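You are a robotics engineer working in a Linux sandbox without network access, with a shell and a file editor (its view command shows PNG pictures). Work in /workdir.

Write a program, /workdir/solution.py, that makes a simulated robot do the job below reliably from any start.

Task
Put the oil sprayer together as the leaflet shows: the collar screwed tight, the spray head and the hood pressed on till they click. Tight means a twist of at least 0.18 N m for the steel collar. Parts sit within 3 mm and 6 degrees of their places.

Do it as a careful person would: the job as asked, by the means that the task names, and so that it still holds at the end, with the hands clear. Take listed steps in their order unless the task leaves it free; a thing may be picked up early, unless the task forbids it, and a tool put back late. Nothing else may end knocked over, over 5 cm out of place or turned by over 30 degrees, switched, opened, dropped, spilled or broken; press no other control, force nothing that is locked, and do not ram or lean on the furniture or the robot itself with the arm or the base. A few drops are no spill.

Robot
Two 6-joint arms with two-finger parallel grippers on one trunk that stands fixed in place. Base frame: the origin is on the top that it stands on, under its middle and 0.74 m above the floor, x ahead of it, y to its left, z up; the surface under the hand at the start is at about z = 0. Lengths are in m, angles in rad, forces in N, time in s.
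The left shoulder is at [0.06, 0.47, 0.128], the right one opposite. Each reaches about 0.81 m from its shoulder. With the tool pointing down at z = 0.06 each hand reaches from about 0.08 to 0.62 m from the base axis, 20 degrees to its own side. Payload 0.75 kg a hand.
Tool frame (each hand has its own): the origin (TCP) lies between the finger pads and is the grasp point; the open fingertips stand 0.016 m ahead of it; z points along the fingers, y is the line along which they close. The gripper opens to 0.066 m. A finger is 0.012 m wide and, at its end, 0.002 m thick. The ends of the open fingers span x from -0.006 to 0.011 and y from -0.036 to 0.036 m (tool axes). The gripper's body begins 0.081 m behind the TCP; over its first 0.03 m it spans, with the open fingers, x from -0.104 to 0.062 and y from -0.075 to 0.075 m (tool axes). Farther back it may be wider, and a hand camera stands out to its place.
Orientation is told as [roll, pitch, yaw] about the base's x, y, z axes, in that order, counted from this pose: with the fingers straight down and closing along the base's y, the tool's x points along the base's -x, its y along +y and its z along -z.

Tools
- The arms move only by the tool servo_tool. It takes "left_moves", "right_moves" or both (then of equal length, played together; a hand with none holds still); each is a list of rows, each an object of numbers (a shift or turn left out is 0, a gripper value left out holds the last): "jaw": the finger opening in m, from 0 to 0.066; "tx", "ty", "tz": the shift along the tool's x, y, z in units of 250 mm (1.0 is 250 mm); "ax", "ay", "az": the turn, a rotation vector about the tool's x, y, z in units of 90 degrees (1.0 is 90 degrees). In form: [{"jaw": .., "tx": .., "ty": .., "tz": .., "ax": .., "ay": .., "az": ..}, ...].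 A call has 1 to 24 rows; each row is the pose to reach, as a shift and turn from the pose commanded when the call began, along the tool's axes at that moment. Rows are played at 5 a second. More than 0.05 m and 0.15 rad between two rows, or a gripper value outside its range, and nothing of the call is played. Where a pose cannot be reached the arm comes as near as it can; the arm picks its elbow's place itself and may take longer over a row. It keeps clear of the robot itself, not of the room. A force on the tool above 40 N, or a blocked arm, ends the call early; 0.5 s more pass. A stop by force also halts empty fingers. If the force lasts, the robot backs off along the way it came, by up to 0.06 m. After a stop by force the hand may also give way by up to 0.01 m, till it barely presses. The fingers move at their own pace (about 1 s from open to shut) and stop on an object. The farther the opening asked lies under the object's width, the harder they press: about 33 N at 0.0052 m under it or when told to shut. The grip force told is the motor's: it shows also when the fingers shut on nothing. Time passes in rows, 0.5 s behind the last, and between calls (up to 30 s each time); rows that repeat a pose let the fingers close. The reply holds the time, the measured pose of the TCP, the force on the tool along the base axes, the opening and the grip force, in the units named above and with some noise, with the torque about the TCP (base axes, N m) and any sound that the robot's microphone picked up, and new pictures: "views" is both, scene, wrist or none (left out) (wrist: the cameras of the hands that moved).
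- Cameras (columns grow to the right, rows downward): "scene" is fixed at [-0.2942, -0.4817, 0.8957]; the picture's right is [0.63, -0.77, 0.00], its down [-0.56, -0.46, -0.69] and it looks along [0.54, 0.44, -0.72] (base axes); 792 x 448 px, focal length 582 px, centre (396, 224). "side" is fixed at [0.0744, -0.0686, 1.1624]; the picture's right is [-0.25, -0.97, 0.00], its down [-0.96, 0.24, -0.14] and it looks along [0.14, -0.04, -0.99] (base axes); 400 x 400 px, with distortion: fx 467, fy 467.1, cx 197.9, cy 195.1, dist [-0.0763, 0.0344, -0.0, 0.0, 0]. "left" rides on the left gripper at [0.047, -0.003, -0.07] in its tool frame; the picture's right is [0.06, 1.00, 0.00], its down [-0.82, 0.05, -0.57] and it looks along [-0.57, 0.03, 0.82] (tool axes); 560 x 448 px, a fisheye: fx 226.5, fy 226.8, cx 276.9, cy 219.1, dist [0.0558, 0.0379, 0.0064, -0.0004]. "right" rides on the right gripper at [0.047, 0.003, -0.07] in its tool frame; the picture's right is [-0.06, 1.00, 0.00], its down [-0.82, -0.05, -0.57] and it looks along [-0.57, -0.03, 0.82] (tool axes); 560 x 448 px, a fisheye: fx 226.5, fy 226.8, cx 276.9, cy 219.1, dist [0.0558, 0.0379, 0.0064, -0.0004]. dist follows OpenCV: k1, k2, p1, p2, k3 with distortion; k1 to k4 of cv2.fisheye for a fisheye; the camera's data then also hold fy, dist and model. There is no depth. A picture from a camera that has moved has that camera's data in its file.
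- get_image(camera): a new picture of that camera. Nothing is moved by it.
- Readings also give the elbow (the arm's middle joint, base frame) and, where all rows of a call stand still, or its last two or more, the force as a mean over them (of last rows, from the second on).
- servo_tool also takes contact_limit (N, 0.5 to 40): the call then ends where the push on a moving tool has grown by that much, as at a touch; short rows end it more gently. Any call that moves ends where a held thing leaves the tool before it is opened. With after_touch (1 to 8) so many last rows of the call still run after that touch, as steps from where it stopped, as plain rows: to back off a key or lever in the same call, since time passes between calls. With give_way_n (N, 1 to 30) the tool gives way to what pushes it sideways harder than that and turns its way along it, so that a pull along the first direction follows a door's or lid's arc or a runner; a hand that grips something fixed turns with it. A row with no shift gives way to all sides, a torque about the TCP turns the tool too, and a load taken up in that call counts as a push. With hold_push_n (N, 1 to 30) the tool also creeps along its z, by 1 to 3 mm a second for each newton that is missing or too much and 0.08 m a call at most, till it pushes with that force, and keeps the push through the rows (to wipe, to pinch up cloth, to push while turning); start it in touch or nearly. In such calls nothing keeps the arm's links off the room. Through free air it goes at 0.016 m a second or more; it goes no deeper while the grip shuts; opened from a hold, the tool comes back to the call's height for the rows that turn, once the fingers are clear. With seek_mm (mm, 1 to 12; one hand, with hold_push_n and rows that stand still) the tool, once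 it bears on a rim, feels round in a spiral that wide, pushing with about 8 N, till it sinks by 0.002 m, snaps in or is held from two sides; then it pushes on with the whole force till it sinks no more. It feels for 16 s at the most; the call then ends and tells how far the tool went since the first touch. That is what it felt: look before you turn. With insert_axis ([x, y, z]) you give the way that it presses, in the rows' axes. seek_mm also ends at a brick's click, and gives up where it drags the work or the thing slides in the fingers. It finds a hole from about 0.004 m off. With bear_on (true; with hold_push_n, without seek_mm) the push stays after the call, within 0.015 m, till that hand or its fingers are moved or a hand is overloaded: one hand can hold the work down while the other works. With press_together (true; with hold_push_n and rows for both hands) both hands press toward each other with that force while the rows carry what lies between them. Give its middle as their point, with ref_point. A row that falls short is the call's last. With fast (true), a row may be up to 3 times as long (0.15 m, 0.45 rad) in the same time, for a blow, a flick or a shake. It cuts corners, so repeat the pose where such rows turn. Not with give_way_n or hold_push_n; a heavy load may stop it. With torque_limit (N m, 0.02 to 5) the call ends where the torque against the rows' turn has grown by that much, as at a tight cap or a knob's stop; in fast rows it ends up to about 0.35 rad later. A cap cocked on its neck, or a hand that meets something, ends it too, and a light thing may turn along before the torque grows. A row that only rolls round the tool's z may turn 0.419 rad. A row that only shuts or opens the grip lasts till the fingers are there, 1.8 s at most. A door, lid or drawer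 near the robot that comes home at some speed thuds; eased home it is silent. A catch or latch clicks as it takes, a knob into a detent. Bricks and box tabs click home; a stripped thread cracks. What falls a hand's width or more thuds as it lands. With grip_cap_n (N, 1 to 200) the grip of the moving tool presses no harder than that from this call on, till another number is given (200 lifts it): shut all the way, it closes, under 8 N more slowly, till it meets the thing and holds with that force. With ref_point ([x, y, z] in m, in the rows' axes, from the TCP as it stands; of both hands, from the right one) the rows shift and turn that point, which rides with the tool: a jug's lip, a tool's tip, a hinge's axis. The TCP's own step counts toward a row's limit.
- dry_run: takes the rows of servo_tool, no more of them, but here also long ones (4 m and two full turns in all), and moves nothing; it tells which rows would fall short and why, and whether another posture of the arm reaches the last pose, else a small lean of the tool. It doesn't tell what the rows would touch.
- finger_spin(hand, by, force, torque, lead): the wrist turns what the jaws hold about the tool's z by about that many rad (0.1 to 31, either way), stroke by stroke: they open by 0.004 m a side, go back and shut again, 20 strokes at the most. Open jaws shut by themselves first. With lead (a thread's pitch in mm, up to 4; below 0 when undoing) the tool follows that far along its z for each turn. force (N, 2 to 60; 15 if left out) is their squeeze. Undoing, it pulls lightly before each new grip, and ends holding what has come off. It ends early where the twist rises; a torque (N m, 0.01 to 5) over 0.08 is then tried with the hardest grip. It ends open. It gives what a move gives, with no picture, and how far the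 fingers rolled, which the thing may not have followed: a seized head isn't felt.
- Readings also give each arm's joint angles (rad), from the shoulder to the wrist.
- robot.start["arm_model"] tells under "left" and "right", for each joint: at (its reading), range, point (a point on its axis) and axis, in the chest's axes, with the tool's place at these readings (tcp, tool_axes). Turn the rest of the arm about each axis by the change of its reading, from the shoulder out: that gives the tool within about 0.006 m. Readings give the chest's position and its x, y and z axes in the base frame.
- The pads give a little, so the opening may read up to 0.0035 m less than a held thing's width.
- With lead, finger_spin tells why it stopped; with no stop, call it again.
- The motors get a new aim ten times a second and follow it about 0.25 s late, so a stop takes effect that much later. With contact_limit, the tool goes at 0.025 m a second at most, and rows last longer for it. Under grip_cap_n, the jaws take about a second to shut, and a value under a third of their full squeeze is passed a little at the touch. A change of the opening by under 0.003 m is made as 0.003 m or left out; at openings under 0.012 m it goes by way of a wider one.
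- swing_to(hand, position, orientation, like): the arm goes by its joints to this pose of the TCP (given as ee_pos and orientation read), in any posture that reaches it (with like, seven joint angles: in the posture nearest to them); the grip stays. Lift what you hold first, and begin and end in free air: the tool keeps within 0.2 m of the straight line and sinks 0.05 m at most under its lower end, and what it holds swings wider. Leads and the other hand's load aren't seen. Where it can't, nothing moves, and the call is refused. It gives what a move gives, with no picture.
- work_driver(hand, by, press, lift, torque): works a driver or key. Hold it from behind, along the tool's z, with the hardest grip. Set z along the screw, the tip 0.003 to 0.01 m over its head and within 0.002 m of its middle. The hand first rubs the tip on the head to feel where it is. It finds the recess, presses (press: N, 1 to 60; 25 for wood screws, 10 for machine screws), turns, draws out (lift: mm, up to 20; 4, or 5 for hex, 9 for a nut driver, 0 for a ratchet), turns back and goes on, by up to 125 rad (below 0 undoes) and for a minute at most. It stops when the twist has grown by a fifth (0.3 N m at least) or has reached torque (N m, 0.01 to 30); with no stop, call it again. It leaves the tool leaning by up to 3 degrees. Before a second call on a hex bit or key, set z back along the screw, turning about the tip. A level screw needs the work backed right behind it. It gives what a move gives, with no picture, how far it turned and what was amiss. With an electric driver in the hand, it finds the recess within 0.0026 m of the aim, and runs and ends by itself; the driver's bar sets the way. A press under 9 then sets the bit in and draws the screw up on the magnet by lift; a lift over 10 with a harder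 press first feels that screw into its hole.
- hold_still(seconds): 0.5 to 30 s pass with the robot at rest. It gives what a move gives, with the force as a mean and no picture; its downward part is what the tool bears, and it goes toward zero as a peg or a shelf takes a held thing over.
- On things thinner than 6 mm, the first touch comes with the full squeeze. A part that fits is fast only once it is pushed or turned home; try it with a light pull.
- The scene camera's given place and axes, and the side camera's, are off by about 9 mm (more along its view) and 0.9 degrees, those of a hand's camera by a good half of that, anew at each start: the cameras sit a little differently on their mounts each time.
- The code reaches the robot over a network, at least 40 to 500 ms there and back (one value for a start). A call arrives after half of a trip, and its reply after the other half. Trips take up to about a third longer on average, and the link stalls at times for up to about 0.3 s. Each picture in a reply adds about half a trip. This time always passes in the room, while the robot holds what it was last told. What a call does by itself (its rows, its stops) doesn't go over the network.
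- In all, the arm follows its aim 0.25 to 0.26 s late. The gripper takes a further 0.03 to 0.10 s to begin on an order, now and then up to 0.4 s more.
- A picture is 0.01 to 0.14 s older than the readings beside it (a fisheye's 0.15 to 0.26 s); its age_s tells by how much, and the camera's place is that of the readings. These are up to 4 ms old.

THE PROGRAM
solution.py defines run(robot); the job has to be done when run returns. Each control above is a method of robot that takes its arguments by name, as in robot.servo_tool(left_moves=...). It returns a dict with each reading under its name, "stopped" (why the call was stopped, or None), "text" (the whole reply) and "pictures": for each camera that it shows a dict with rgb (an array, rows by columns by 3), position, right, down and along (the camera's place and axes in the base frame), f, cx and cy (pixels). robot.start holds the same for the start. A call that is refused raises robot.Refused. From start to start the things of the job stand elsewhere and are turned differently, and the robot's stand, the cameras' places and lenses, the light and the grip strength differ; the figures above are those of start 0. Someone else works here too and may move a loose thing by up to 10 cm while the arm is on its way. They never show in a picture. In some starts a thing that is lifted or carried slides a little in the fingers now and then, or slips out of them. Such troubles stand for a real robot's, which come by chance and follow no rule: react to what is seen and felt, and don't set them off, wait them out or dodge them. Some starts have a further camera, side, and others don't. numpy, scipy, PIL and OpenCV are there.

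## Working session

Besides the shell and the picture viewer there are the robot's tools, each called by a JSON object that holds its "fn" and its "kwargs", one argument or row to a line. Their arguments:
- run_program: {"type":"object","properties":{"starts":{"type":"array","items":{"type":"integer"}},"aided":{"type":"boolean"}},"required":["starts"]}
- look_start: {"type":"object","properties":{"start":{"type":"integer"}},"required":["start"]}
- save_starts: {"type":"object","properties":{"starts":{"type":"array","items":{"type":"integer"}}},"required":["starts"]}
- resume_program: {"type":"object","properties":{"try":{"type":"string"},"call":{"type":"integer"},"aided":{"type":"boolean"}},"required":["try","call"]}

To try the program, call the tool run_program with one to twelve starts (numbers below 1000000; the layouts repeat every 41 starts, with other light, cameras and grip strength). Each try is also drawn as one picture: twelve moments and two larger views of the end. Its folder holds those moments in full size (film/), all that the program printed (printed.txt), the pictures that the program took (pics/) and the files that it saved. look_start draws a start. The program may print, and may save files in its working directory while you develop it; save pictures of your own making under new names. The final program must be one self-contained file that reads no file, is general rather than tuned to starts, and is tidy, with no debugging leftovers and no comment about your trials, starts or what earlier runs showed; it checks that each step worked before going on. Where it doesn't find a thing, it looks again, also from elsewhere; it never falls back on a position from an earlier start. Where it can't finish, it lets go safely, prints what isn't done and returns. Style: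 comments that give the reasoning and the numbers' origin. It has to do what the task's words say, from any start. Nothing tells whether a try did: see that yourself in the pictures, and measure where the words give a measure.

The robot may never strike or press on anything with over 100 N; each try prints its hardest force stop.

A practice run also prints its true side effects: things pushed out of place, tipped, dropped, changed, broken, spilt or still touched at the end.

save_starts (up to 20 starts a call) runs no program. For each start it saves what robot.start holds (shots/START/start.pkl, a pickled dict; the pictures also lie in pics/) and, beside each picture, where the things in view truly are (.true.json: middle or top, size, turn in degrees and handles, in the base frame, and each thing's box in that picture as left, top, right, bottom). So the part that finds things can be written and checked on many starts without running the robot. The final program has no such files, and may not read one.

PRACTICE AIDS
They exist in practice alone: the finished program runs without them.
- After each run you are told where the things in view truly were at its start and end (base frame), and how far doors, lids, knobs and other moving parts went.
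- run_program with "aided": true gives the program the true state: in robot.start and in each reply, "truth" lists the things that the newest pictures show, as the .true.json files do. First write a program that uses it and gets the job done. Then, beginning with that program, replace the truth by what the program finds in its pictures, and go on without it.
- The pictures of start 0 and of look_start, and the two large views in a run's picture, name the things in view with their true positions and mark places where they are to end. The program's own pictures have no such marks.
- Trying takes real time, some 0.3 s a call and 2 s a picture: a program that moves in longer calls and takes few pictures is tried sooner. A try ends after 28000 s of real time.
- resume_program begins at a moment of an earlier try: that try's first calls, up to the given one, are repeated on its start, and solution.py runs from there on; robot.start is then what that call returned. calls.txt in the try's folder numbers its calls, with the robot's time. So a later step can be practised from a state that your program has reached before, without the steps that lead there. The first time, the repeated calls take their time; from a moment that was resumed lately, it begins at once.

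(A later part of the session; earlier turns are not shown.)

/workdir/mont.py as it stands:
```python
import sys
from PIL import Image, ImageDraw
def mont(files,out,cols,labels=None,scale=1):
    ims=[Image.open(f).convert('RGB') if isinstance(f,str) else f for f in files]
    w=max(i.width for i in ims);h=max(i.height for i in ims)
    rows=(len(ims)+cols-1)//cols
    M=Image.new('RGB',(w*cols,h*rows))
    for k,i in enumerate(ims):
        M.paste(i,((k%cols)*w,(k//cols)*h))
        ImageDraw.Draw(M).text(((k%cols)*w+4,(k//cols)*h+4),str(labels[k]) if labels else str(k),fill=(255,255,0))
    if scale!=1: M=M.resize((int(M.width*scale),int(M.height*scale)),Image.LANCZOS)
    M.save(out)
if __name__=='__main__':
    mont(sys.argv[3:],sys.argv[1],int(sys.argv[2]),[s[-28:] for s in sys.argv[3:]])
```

{"fn": "run_program", "kwargs": {
  "starts": [0],
  "aided": true
}}

```text
start 0: the program ran to its end; ended at 101 s after 50 calls; force stops 0; side effects: none; picture: runs/004_start0/film.png
truly, at the start (base frame, m): glass sprayer bottle middle [0.216, -0.158, 0.068], turned 66.0 degrees; steel filter tube middle [0.287, 0.172, 0.059], turned 145.0 degrees; white spray pump middle [0.287, -0.007, 0.023], turned 102.0 degrees; steel collar middle [0.342, 0.096, 0.027], turned 8.0 degrees; green spray head middle [0.154, -0.223, 0.022], turned 167.0 degrees; pale green hood middle [0.3, -0.129, 0.032], turned 102.0 degrees; drying block middle [0.243, 0.13, 0.032], turned -89.0 degrees
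truly, at the end (base frame, m): glass sprayer bottle middle [0.216, -0.158, 0.068], turned 66.0 degrees; steel filter tube middle [0.287, 0.172, 0.059], turned 145.0 degrees; white spray pump middle [0.287, -0.007, 0.023], turned 102.0 degrees; steel collar middle [0.342, 0.096, 0.027], turned 8.0 degrees; green spray head middle [0.154, -0.223, 0.022], turned 167.0 degrees; pale green hood middle [0.3, -0.129, 0.032], turned 102.0 degrees; drying block middle [0.243, 0.13, 0.032], turned -89.0 degrees; small maple board middle [0.246, -0.035, 0.006], turned -89.0 degrees; oil sprayer leaflet middle [0.507, -0.062, 0.133], turned -90.0 degrees
1 -5. ] [-0.9 -0.3  0.1] [-8.3, -17.8, -3.1] None 0.0655
(0, 1, 0) right t 48.1 err [ 1.7 -3.  -3.3] [-0.7 -0.3 -0. ] [-8.8, -20.6, -2.7] None 0.0655
(0, 1, 0) right t 49.4 err [ 1.9 -4.2 -3.5] [-0.7 -0.3  0.1] [-8.2, -21.1, -2.7] None 0.0655
(0, -1, 0) right t 50.8 err [ 1.9 -1.9 -3.5] [-0.7 -0.3  0.1] [-3.8, -8.4, 0.1] None 0.0655
(0, -1, 0) right t 52.1 err [ 1.2 -1.5 -5.9] [-1.  -0.1  0.1] [5.7, 10.5, 3.5] None 0.0655
(0, -1, 0) right t 53.5 err [ 0.3 -1.5 -9.3] [-1.4 -0.   0.1] [5.6, 13.9, 2.5] None 0.0655
(0, -1, 0) right t 54.9 err [ -0.6  -1.8 -13. ] [-1.7  0.2  0.1] [6.9, 16.8, 1.3] None 0.0655
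(0, 0, 1) right t 56.3 err [ -0.6  -2.  -15. ] [-1.7  0.2  0.1] [6.2, 17.3, 1.0] None 0.0655
(0, 0, 1) right t 57.6 err [ -0.2  -2.8 -16.6] [-1.9  0.3  0.1] [2.4, 6.7, -3.6] None 0.0655
(0, 0, 1) right t 59.0 err [ -0.4  -3.5 -18.3] [-2.1  0.4  0.1] [-1.3, -0.9, -5.4] None 0.0655
(0, 0, 1) right t 60.3 err [ -0.8  -4.5 -19.9] [-2.4  0.5  0. ] [-2.4, -4.2, -7.4] None 0.0655
(0, 0, -1) right t 61.7 err [ -0.7  -4.3 -17. ] [-2.3  0.5  0. ] [-1.5, -1.5, -5.0] None 0.0655
(0, 0, -1) right t 63.0 err [ -0.5  -4.  -14.5] [-2.1  0.4  0. ] [-1.1, -1.9, -1.3] None 0.0655
(0, 0, -1) right t 64.4 err [  0.5  -2.3 -13. ] [-1.7  0.2  0. ] [6.9, 15.9, 2.5] None 0.0655
(0, 0, -1) right t 65.7 err [  0.6  -2.3 -11.1] [-1.6  0.2  0. ] [3.3, 7.3, -0.5] None 0.0655
 right t 68.1 err [-0.3 -0.3 -9.2] [-1.3  0.   0. ] [-8.2, -16.9, -10.1] None 0.0655
 right t 70.6 err [ 0.   2.2 -9. ] [-1.6  0.1  0.1] [7.4, 14.0, 4.3] None 0.0655
 right t 72.6 err [-0.8  0.2  1.4] [-0.1 -0.6  0.1] [0.7, 2.1, 6.0] None 0.0655
 right t 74.6 err [ -0.6  -0.1 -11.9] [-2.   0.3  0. ] [0.5, 0.4, -8.8] None 0.0655
 right t 76.8 err [ 0.4  0.1 -5. ] [-0.8 -0.4  0. ] [5.6, 11.0, 3.7] None 0.0655
 right t 79.4 err [ 3.  -0.7  0. ] [ 0.3 -0.6 -0.1] [2.8, 0.1, 7.7] None 0.0655
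 right t 82.3 err [-2.4  1.7 -5.2] [-1.5 -0.1  0.1] [-0.6, 2.6, -8.7] None 0.0655
 right t 85.5 err [-2.1  3.4  1.2] [-0.1 -0.   0.1] [-8.5, 1.1, -9.7] None 0.0655
 left t 88.7 err [ 0.   4.5 -0.6] [ 0.5 -0.7  0. ] [-8.6, 10.0, -6.9] None 0.066
 left t 91.2 err [0.1 0.9 2. ] [ 0.3 -0.5  0.3] [-0.8, 0.3, 4.9] None 0.066
 left t 93.4 err [ 1.5 -0.2  3.6] [ 0.2 -0.7  0.1] [0.0, -1.7, 6.2] None 0.066
 left t 95.8 err [ 0.9  1.9 -1.4] [ 0.6 -0.4 -0.1] [-10.1, 13.9, -4.9] None 0.066
 left t 98.4 err [1.9 1.5 4.3] [ 0.1 -0.7  0.2] [1.4, -2.6, 5.9] None 0.066
 left t 101.0 err [  1.2  -0.7 -16.9] [ 2.2  0.8 -0.3] [1.1, -0.9, -6.6] None 0.066
```

```bash
cd /workdir; ls runs/004_start0 runs/004_start0/pics | head -70; head -60 runs/004_start0/printed.txt; head -5 runs/004_start0/calls.txt | cut -c1-400; python3 mont.py v.png 4 runs/004_start0/pics/*_{right,left}.png
```

```text
runs/004_start0:
calls.txt
film
film.png
log.pkl
pics
printed.txt
solution.py

runs/004_start0/pics:
000_left.json
000_left.png
000_right.json
000_right.png
000_scene.json
000_scene.png
000_side.json
000_side.png
001_right.json
001_right.png
002_right.json
002_right.png
004_right.json
004_right.png
005_right.json
005_right.png
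007_right.json
007_right.png
008_right.json
008_right.png
010_right.json
010_right.png
011_right.json
011_right.png
013_right.json
013_right.png
014_right.json
014_right.png
016_right.json
016_right.png
017_right.json
017_right.png
050_right.json
050_right.png
051_right.json
051_right.png
055_right.json
055_right.png
060_left.json
060_left.png
061_left.json
061_left.png
063_left.json
063_left.png
064_left.json
064_left.png
065_left.json
065_left.png
067_left.json
067_left.png
/workdir/runs/004_start0 ['Refused', 'start']
 right t 2.6 err [ 0.6 -2.  -0.3] [-0.4 -0.6 -0.2] [-9.2, -11.0, -7.8] None 0.066
time_s: 2.6
left_ee_pos: [0.3967, 0.4711, 0.2618]
left_orientation: [0.002, 0.009, 0.0]
left_force: [-4.7, -1.0, -3.1]
left_mean force: [-4.76, -0.12, -3.46]
left_wrist_torque: [0.01, -0.31, -0.02]
left_finger_gap: 0.066
left_grasp_force: 0.0
left_joint angles: [-0.002, -0.065, 0.0, 1.534, -0.002, 1.681, -0.003]
left_elbow: [0.0999, 0.4701, 0.431]
right_ee_pos: [0.2506, -0.252, 0.2497]
right_orientation: [-0.012, 0.394, 0.491]
right_force: [-9.2, -11.0, -7.8]
right_mean force: [-8.83, -9.22, -7.77]
right_wrist_torque: [0.18, -0.35, -0.01]
right_finger_gap: 0.066
right_grasp_force: 0.1
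right_joint angles: [0.784, 0.012, 0.0, 1.536, 0.108, 1.974, 0.312]
right_elbow: [0.105, -0.4248, 0.4271]
right joints allow a turn about the tool's z of: [2.618, -3.316]
chest position: [-0.0002, -0.0001, 0.1281]
chest axes: [[1.0, 0.0, 0.0], [0.0, 1.0, 0.0], [0.0, 0.0, 1.0]]
 right t 5.6 err [ 0.5 -1.3  0.1] [-0.4 -0.7 -0.4] [-6.0, -6.4, -3.7] None 0.04
 right t 8.5 err [ 0.3 -1.   0.1] [-0.3 -0.5 -0. ] [-2.0, -2.9, -0.6] None 0.0199
 right t 11.3 err [ 0.3 -0.9  0.1] [-0.3 -0.5 -0. ] [-3.1, -3.8, -1.3] None 0.0
 right t 14.7 err [ 0.4 -0.8  0. ] [-0.3 -0.5 -0. ] [-3.4, -1.8, -2.0] None 0.0655
 right t 17.0 err [ 0.4 -3.8 -0.1] [-1.  -0.3 -0.1] [-5.6, -12.0, -6.1] None 0.0655
 right t 19.6 err [-0.6 -2.6 -3.5] [-1.  -0.4  0.3] [-9.8, -14.7, -5.7] None 0.0655
 right t 22.6 err [ 0.3 -2.9 -2.7] [-0.7 -0.1 -0.4] [-9.5, -21.1, -8.4] None 0.0655
 right t 25.4 err [ 1.  -1.7 -2. ] [-0.8 -0.4 -0.4] [-6.9, -17.7, -6.3] None 0.0655
 right t 27.8 err [  0.2  -2.  -18.2] [-2.3  0.3  0.5] [9.1, 21.3, 0.8] None 0.0655
 right t 29.7 err [ 1.  -3.6 -1.2] [-0.8 -0.2  0.1] [-6.9, -12.3, 1.0] None 0.0655
 right t 32.9 err [ 2.  -2.2 -3. ] [-0.7 -0.3  0.2] [-0.7, -1.2, 3.6] None 0.0655
(1, 0, 0) right t 34.5 err [ 0.  -2.2 -3.2] [-0.7 -0.3  0.1] [-8.7, -15.8, -2.1] None 0.0655
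(1, 0, 0) right t 35.9 err [-0.5 -1.6 -2.9] [-0.7 -0.3  0.1] [-9.4, -18.9, -1.8] None 0.0655
(1, 0, 0) right t 37.2 err [-0.7 -1.8 -3.9] [-0.7 -0.3  0.1] [-8.6, -16.2, -1.5] None 0.0655
(1, 0, 0) right t 38.6 err [-0.1 -2.3 -2.8] [-0.7 -0.3  0.1] [-9.8, -18.8, -2.1] None 0.0655
(-1, 0, 0) right t 40.0 err [ 2.  -2.1 -2.7] [-0.7 -0.3  0.1] [0.8, 1.7, 3.9] None 0.0655
(-1, 0, 0) right t 41.4 err [ 2.7 -1.9 -3.1] [-0.8 -0.2  0.1] [4.6, 7.8, 4.3] None 0.0655
(-1, 0, 0) right t 42.7 err [ 2.6 -1.5 -4.5] [-1.  -0.2  0.1] [5.4, 8.9, 4.0] None 0.0655
(-1, 0, 0) right t 44.0 err [ 2.6 -2.2 -6.6] [-1.2 -0.1  0.1] [7.0, 10.8, 2.3] None 0.0655
(0, 1, 0) right t 45.4 err [ 0.9 -3.7 -7. ] [-1.2 -0.1  0.1] [-6.4, -14.7, -3.8] None 0.0655
(0, 1, 0) right t 46.7 err [ 1.7 -4.1 -5. ] [-0.9 -0.3  0.1] [-8.3, -17.8, -3.1] None 0.0655
(0, 1, 0) right t 48.1 err [ 1.7 -3.  -3.3] [-0.7 -0.3 -0. ] [-8.8, -20.6, -2.7] None 0.0655
(0, 1, 0) right t 49.4 err [ 1.9 -4.2 -3.5] [-0.7 -0.3  0.1] [-8.2, -21.1, -2.7] None 0.0655
(0, -1, 0) right t 50.8 err [ 1.9 -1.9 -3.5] [-0.7 -0.3  0.1] [-3.8, -8.4, 0.1] None 0.0655
(0, -1, 0) right t 52.1 err [ 1.2 -1.5 -5.9] [-1.  -0.1  0.1] [5.7, 10.5, 3.5] None 0.0655
(0, -1, 0) right t 53.5 err [ 0.3 -1.5 -9.3] [-1.4 -0.   0.1] [5.6, 13.9, 2.5] None 0.0655
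(0, -1, 0) right t 54.9 err [ -0.6  -1.8 -13. ] [-1.7  0.2  0.1] [6.9, 16.8, 1.3] None 0.0655
(0, 0, 1) right t 56.3 err [ -0.6  -2.  -15. ] [-1.7  0.2  0.1] [6.2, 17.3, 1.0] None 0.0655
(0, 0, 1) right t 57.6 err [ -0.2  -2.8 -16.6] [-1.9  0.3  0.1] [2.4, 6.7, -3.6] None 0.0655
(0, 0, 1) right t 59.0 err [ -0.4  -3.5 -18.3] [-2.1  0.4  0.1] [-1.3, -0.9, -5.4] None 0.0655
(0, 0, 1) right t 60.3 err [ -0.8  -4.5 -19.9] [-2.4  0.5  0. ] [-2.4, -4.2, -7.4] None 0.0655
(0, 0, -1) right t 61.7 err [ -0.7  -4.3 -17. ] [-2.3  0.5  0. ] [-1.5, -1.5, -5.0] None 0.0655
(0, 0, -1) right t 63.0 err [ -0.5  -4.  -14.5] [-2.1  0.4  0. ] [-1.1, -1.9, -1.3] None 0.0655
(0, 0, -1) right t 64.4 err [  0.5  -2.3 -13. ] [-1.7  0.2  0. ] [6.9, 15.9, 2.5] None 0.0655
(0, 0, -1) right t 65.7 err [  0.6  -2.3 -11.1] [-1.6  0.2  0. ] [3.3, 7.3, -0.5] None 0.0655
 right t 68.1 err [-0.3 -0.3 -9.2] [-1.3  0.   0. ] [-8.2, -16.9, -10.1] None 0.0655
1 2.6 s servo_tool
2 5.6 s servo_tool
3 8.5 s servo_tool
4 11.3 s servo_tool
5 14.7 s servo_tool
```

View /workdir/v.png

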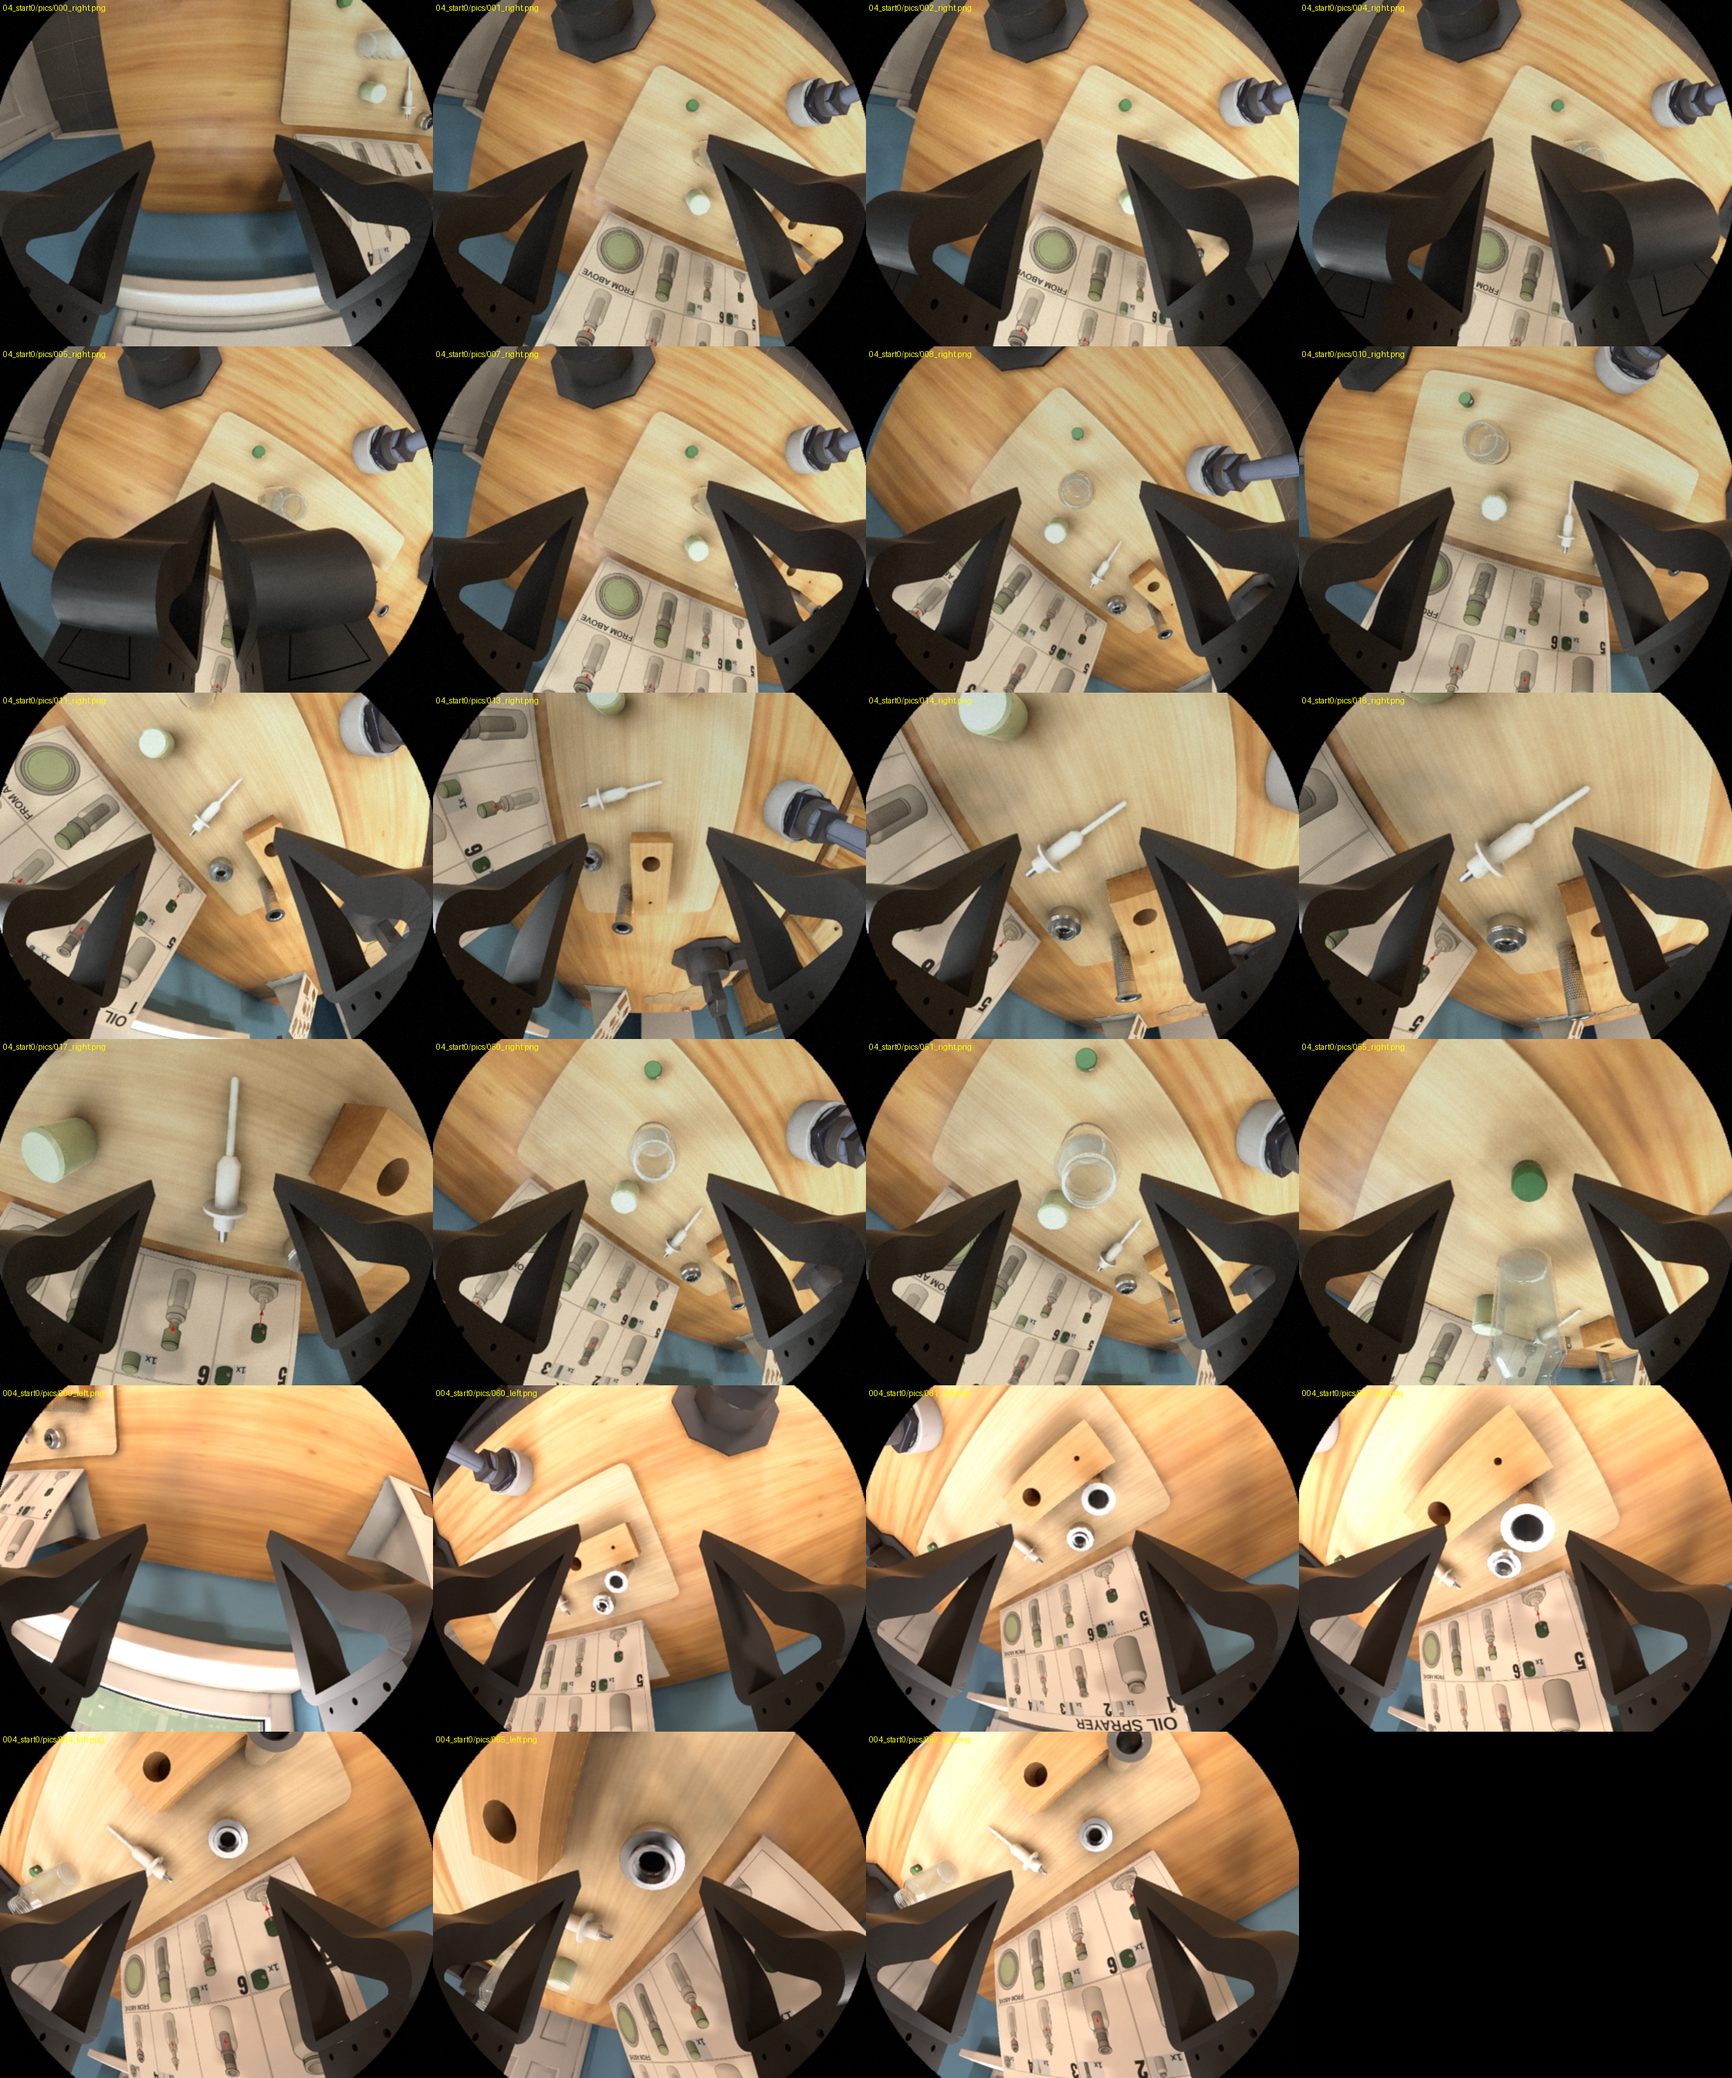

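```bash
cd /workdir; cat > dev/kin.py <<'E'
import numpy as np
from scipy.spatial.transform import Rotation as Ro
R0=np.diag([-1.,1,-1])
def pose(r,h): return np.array(r[h+'_ee_pos']), Ro.from_euler('xyz',r[h+'_orientation']).as_matrix()@R0
def rx(a): c,s=np.cos(a),np.sin(a); return np.array([[1,0,0],[0,c,-s],[0,s,c]])
def ry(a): c,s=np.cos(a),np.sin(a); return np.array([[c,0,s],[0,1,0],[-s,0,c]])
def rz(a): c,s=np.cos(a),np.sin(a); return np.array([[c,-s,0],[s,c,0],[0,0,1]])
def joints(r,h):
    q=np.array(r[h+'_joint angles'])[[0,1,3,4,5,6]]
    return q*([-1,1,1,-1,1,-1] if h=='left' else 1)
SH={'left':np.array([0.06,0.47,0.128]),'right':np.array([0.06,-0.47,0.128])}
def fk(h,q,P=(0.06,0.3,0.3,0.2,0.,0.)):
    R=rz(q[0])@ry(q[1]); p=SH[h]+R@[P[0],0,P[1]]
    R=R@ry(q[2]-np.pi/2+P[4]); p=p+R@[P[2],0,0]
    R=R@rx(q[3])@ry(q[4]+P[5])@rx(q[5]); p=p+R@[P[3],0,0]
    return p,R@ry(np.pi/2)@np.eye(3)
E
python3 - <<'E'
import sys,pickle; sys.path.insert(0,'dev')
from kin import *
from scipy.optimize import least_squares
L=pickle.load(open('runs/004_start0/log.pkl','rb'))
np.set_printoptions(precision=4,suppress=True,linewidth=160)
def res(P):
    o=[]
    for r in L:
        for h in('left','right'):
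            p,R=fk(h,joints(r,h),P); p1,R1=pose(r,h)
            o+=[*(p-p1),*(0.2*Ro.from_matrix(R@R1.T).as_rotvec())]
    return np.array(o)
s=least_squares(res,[0.06,0.3,0.3,0.2,0,0]); print(s.x,np.abs(s.fun).max(),s.fun.std())
for r in L[1:]:
    h,p,R=r['cmd']; q=joints(r,h)
    def f(x):
        a,B=fk(h,x,s.x); return [*(a-p),*(0.2*Ro.from_matrix(B@R.T).as_rotvec())]
    qc=least_squares(f,q).x
    print(h[0],r['tag'].ljust(10),np.round(qc*1000).astype(int),np.round((q-qc)*1000).astype(int),r[h+'_force'])
E
```

```text
[ 0.0596  0.3     0.2998  0.1995  0.0004 -0.0013] 0.0009023609065902383 0.00020239485194281675
r            [ 784   17 1530  119 1978  309] [  0  -5   6 -11  -4   3] [-9.2, -11.0, -7.8]
r            [ 784   17 1530  119 1978  309] [  1  -5   4 -11  -4   7] [-6.0, -6.4, -3.7]
r            [ 784   17 1530  119 1978  309] [ 1 -3  2 -9 -4  2] [-2.0, -2.9, -0.6]
r            [ 784   17 1530  119 1978  309] [ 1 -3  2 -9 -2  2] [-3.1, -3.8, -1.3]
r            [ 784   17 1530  119 1978  309] [ 1 -3  2 -9 -2  2] [-3.4, -1.8, -2.0]
r            [1107  159 1325   96 1944  329] [  0  -4   7 -10   9   3] [-5.6, -12.0, -6.1]
r            [1004  355 1142  202 1871  742] [  5  -2  15 -15  -2  -2] [-9.8, -14.7, -5.7]
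r            [1134  532  826    0 1785  134] [ 0 -5 17 -9 -1  4] [-9.5, -21.1, -8.4]
r            [1187  567  834    0 1741 -413] [  2   4   2 -10   6   5] [-6.9, -17.7, -6.3]
r            [1134  514 1191    0 1437  -66] [  2  36   1 -10   3  -6] [9.1, 21.3, 0.8]
r            [1115  623 1174    0 1346  -85] [ -1  -2   6 -10   5  -2] [-6.9, -12.3, 1.0]
r            [1115  623 1174    0 1346  815] [ -1   5   1 -10   3  -2] [-0.7, -1.2, 3.6]
r (1, 0, 0)  [1111  626 1168    0 1348  811] [  3   2   7 -10  -1   2] [-8.7, -15.8, -2.1]
r (1, 0, 0)  [1108  630 1161    0 1351  808] [  4   2   7 -10   0   4] [-9.4, -18.9, -1.8]
r (1, 0, 0)  [1105  633 1155    0 1354  805] [  3   2   9 -10  -3   3] [-8.6, -16.2, -1.5]
r (1, 0, 0)  [1101  637 1149    0 1356  801] [  2   2   8 -10   0   2] [-9.8, -18.8, -2.1]
r (-1, 0, 0) [1105  633 1155    0 1354  805] [ -2   6   0 -10   2  -2] [0.8, 1.7, 3.9]
r (-1, 0, 0) [1108  630 1161    0 1351  808] [ -3   9  -4 -10   5  -3] [4.6, 7.8, 4.3]
r (-1, 0, 0) [1111  626 1168    0 1348  811] [ -1  13  -7 -10   8  -1] [5.4, 8.9, 4.0]
r (-1, 0, 0) [1115  623 1174    0 1346  815] [ -1  16  -6 -10   8  -2] [7.0, 10.8, 2.3]
r (0, 1, 0)  [1117  630 1161    0 1351  817] [ -2   9   8 -10   2   0] [-6.4, -14.7, -3.8]
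r (0, 1, 0)  [1118  637 1149    0 1357  818] [ -3   2  13 -10  -4  -1] [-8.3, -17.8, -3.1]
r (0, 1, 0)  [1120  644 1136    0 1362  820] [ -1   2   9 -10  -1  -1] [-8.8, -20.6, -2.7]
r (0, 1, 0)  [1122  651 1124    0 1368  822] [ -3  -2  16 -10  -5  -3] [-8.2, -21.1, -2.7]
r (0, -1, 0) [1120  644 1136    0 1362  820] [ -1   5   2 -10   1  -1] [-3.8, -8.4, 0.1]
r (0, -1, 0) [1118  637 1149    0 1357  818] [  1  14  -4 -10   4   1] [5.7, 10.5, 3.5]
r (0, -1, 0) [1117  630 1161    0 1351  817] [  2  21  -4 -10   5   2] [5.6, 13.9, 2.5]
r (0, -1, 0) [1115  623 1174    0 1346  815] [  4  28  -5 -10   5   4] [6.9, 16.8, 1.3]
r (0, 0, 1)  [1115  621 1170    0 1351  815] [  4  28   1 -10   0   4] [6.2, 17.3, 1.0]
r (0, 0, 1)  [1115  620 1166    0 1357  815] [  2  29   5 -10  -3   2] [2.4, 6.7, -3.6]
r (0, 0, 1)  [1115  618 1162    0 1362  815] [  2  31   9 -10  -4   2] [-1.3, -0.9, -5.4]
r (0, 0, 1)  [1115  616 1158    0 1368  815] [  2  32  11 -10  -3   2] [-2.4, -4.2, -7.4]
r (0, 0, -1) [1115  618 1162    0 1362  815] [  2  30   7 -10   3   2] [-1.5, -1.5, -5.0]
r (0, 0, -1) [1115  620 1166    0 1357  815] [  2  28   2 -10   6   2] [-1.1, -1.9, -1.3]
r (0, 0, -1) [1115  621 1170    0 1351  815] [  0  27  -1 -10   3   2] [6.9, 15.9, 2.5]
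r (0, 0, -1) [1115  623 1174    0 1346  815] [  0  23  -5 -10   7   2] [3.3, 7.3, -0.5]
r            [1115  617  747    0 1778  815] [  4  10  14 -10  -3   2] [-8.2, -16.9, -10.1]
r            [1107  -30 1701    0 1472  307] [ 10  27  -1 -10   1   9] [7.4, 14.0, 4.3]
r            [1107   -1 1836    0 1307  307] [  8  -2   0 -10   0   9] [0.7, 2.1, 6.0]
r            [1107  -30 1701    0 1472  307] [  8  25  11 -10  -4   9] [0.5, 0.4, -8.8]
r            [1167 -391 2057    0 1477  367] [  8   9   9 -10  -9   8] [5.6, 11.0, 3.7]
r            [1207 -108 2336    0  915  407] [ -4  -4   3 -10  -7   3] [2.8, 0.1, 7.7]
r            [1167 -393 1891    0 1644  367] [ 22  16   4 -10   4  19] [-0.6, 2.6, -8.7]
r            [  83 -388 1887    0 1643   83] [15 -5  0 -2  6 13] [-8.5, 1.1, -9.7]
l            [-784   17 1530 -119 1978 -309] [  2 -12  15  14  -6   2] [-8.6, 10.0, -6.9]
l            [-920   54 1599    0 1489 -120] [-5 -3 -2 10  5 -9] [-0.8, 0.3, 4.9]
l            [-920   99 1780    0 1263 -120] [ -3  -1 -10  12   9  -6] [0.0, -1.7, 6.2]
l            [-925  394 1284    0 1464 -125] [ 0  0  4 10 -1  1] [-10.1, 13.9, -4.9]
l            [-925  464 1464    0 1214  375] [ 0 -8 -1 12  4 -5] [1.4, -2.6, 5.9]
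l            [-925  389 1125    0 1628 -125] [-4 35  2 12  2  3] [1.1, -0.9, -6.6]
```

```bash
cd /workdir; cat > dev/cam.py <<'E'
import numpy as np
from scipy.spatial.transform import Rotation as Ro
def camR(p): 
    R=np.array([p['right'],p['down'],p['along']],float).T
    return Ro.from_matrix(R).as_matrix()
def proj_c(p,X):
    x,y,z=X[...,0],X[...,1],X[...,2]
    m=p.get('model')
    if m=='fisheye':
        r=np.hypot(x,y)+1e-12; t=np.arctan2(r,z); t2=t*t; k=p['dist']
        s=t*(1+t2*(k[0]+t2*(k[1]+t2*(k[2]+t2*k[3]))))/r
        u,v=x*s,y*s
    else:
        u,v=x/z,y/z
        if m:
            k=p['dist']; r2=u*u+v*v; g=1+r2*(k[0]+r2*(k[1]+r2*k[4]))
            u,v=u*g+2*k[2]*u*v+k[3]*(r2+2*u*u),v*g+k[2]*(r2+2*v*v)+2*k[3]*u*v
    return np.stack([p['cx']+p['f']*u,p['cy']+p.get('fy',p['f'])*v],-1)
def proj(p,X,c=None,R=None):
    c=np.array(p['position']) if c is None else c; R=camR(p) if R is None else R
    return proj_c(p,(X-c)@R)
E
python3 - <<'E'
import sys,pickle; sys.path.insert(0,'dev')
from kin import *; from cam import *
from scipy.optimize import least_squares
import itertools
L=pickle.load(open('runs/004_start0/log.pkl','rb'))
np.set_printoptions(precision=1,suppress=True,linewidth=160)
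print(L[0]['truth'].keys() if isinstance(L[0]['truth'],dict) else L[0]['truth'][:2])
print(L[10]['truth'])
print(L[12].keys())
E
```

```text
[{'name': 'glass sprayer bottle', 'centre': [0.216, -0.158, 0.068], 'size': [0.052, 0.052, 0.112], 'yaw': 66.0, 'tilt': 0, 'foot_top_z': [0.012, 0.124]}, {'name': 'steel filter tube', 'centre': [0.287, 0.172, 0.059], 'size': [0.033, 0.033, 0.094], 'yaw': 145.0, 'tilt': 0, 'foot_top_z': [0.012, 0.106]}]
[{'name': 'glass sprayer bottle', 'centre': [0.216, -0.158, 0.068], 'size': [0.052, 0.052, 0.112], 'yaw': 66.0, 'tilt': 0, 'foot_top_z': [0.012, 0.124]}, {'name': 'steel filter tube', 'centre': [0.287, 0.172, 0.059], 'size': [0.033, 0.033, 0.094], 'yaw': 145.0, 'tilt': 0, 'foot_top_z': [0.012, 0.106]}, {'name': 'white spray pump', 'centre': [0.287, -0.007, 0.023], 'size': [0.032, 0.032, 0.117], 'yaw': 102.0, 'tilt': 81, 'foot_top_z': [-0.005, 0.051]}, {'name': 'steel collar', 'centre': [0.342, 0.096, 0.027], 'size': [0.044, 0.044, 0.029], 'yaw': 8.0, 'tilt': 0, 'foot_top_z': [0.012, 0.041]}, {'name': 'green spray head', 'centre': [0.154, -0.223, 0.022], 'size': [0.021, 0.021, 0.019], 'yaw': 167.0, 'tilt': 0, 'foot_top_z': [0.012, 0.031]}, {'name': 'pale green hood', 'centre': [0.3, -0.129, 0.032], 'size': [0.038, 0.038, 0.04], 'yaw': 102.0, 'tilt': 0, 'foot_top_z': [0.012, 0.053]}, {'name': 'small maple board', 'centre': [0.246, -0.035, 0.006], 'size': [0.56, 0.28, 0.012], 'yaw': -89.0, 'tilt': 0, 'foot_top_z': [0.0, 0.012]}, {'name': 'drying block', 'centre': [0.243, 0.13, 0.032], 'size': [0.15, 0.06, 0.04], 'yaw': -89.0, 'tilt': 0, 'foot_top_z': [0.012, 0.052]}, {'name': 'oil sprayer leaflet', 'centre': [0.507, -0.062, 0.133], 'size': [0.42, 0.193, 0.265], 'yaw': -90.0, 'tilt': 0, 'foot_top_z': [0.0, 0.265]}]
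dict_keys(['stopped', 'text', 'time_s', 'left_ee_pos', 'left_orientation', 'left_force', 'left_mean force', 'left_wrist_torque', 'left_finger_gap', 'left_grasp_force', 'left_joint angles', 'left_elbow', 'right_ee_pos', 'right_orientation', 'right_force', 'right_mean force', 'right_wrist_torque', 'right_finger_gap', 'right_grasp_force', 'right_joint angles', 'right_elbow', "right joints allow a turn about the tool's z of", 'chest position', 'chest axes', 'truth', 'pictures', 'cmd', 'tag'])
```

```bash
cd /workdir; python3 - <<'E'
import sys,pickle,cv2; sys.path.insert(0,'dev')
from kin import *; from cam import *
from PIL import Image
from mont import mont
L=pickle.load(open('runs/004_start0/log.pkl','rb'))
pics=[p for r in L for c,p in r.get('pictures',{}).items()]
print([(i,p.get('model')) for i,p in enumerate(pics)])
xs=np.arange(0.50,0.0,-0.001); ys=np.arange(0.35,-0.40,-0.001)
X=np.stack([*np.meshgrid(xs,ys,indexing='ij'),np.full((len(xs),len(ys)),0.012)],-1)
out=[]
for i in [0,10,11,12,16,21]:
    p=pics[i]; uv=proj(p,X).astype('f')
    g=cv2.cvtColor(p['rgb'],cv2.COLOR_RGB2GRAY).astype('f')+5
    g=np.log(g); g=cv2.GaussianBlur(g,(0,0),0.8)-cv2.GaussianBlur(g,(0,0),4)
    o=cv2.remap(g,uv[...,0],uv[...,1],cv2.INTER_LINEAR)
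    o=cv2.cvtColor(np.clip(128+o*2500,0,255).astype('u1'),cv2.COLOR_GRAY2RGB)
    c=np.array([0.246,-0.035]); a=np.radians(1); Rr=np.array([[np.cos(a),-np.sin(a)],[np.sin(a),np.cos(a)]])
    P=c+np.array([[-.14,-.28],[.14,-.28],[.14,.28],[-.14,.28]])@Rr.T
    cv2.polylines(o,[np.int32(np.stack([(0.35-P[:,1])*1000,(0.5-P[:,0])*1000],-1))],True,(255,0,0))
    out.append(Image.fromarray(o))
mont(out,'v.png',2)
E
```

```text
[(0, None), (1, 'fisheye'), (2, 'fisheye'), (3, 'radial'), (4, 'fisheye'), (5, 'fisheye'), (6, 'fisheye'), (7, 'fisheye'), (8, 'fisheye'), (9, 'fisheye'), (10, 'fisheye'), (11, 'fisheye'), (12, 'fisheye'), (13, 'fisheye'), (14, 'fisheye'), (15, 'fisheye'), (16, 'fisheye'), (17, 'fisheye'), (18, 'fisheye'), (19, 'fisheye'), (20, 'fisheye'), (21, 'fisheye'), (22, 'fisheye'), (23, 'fisheye'), (24, 'fisheye')]
```

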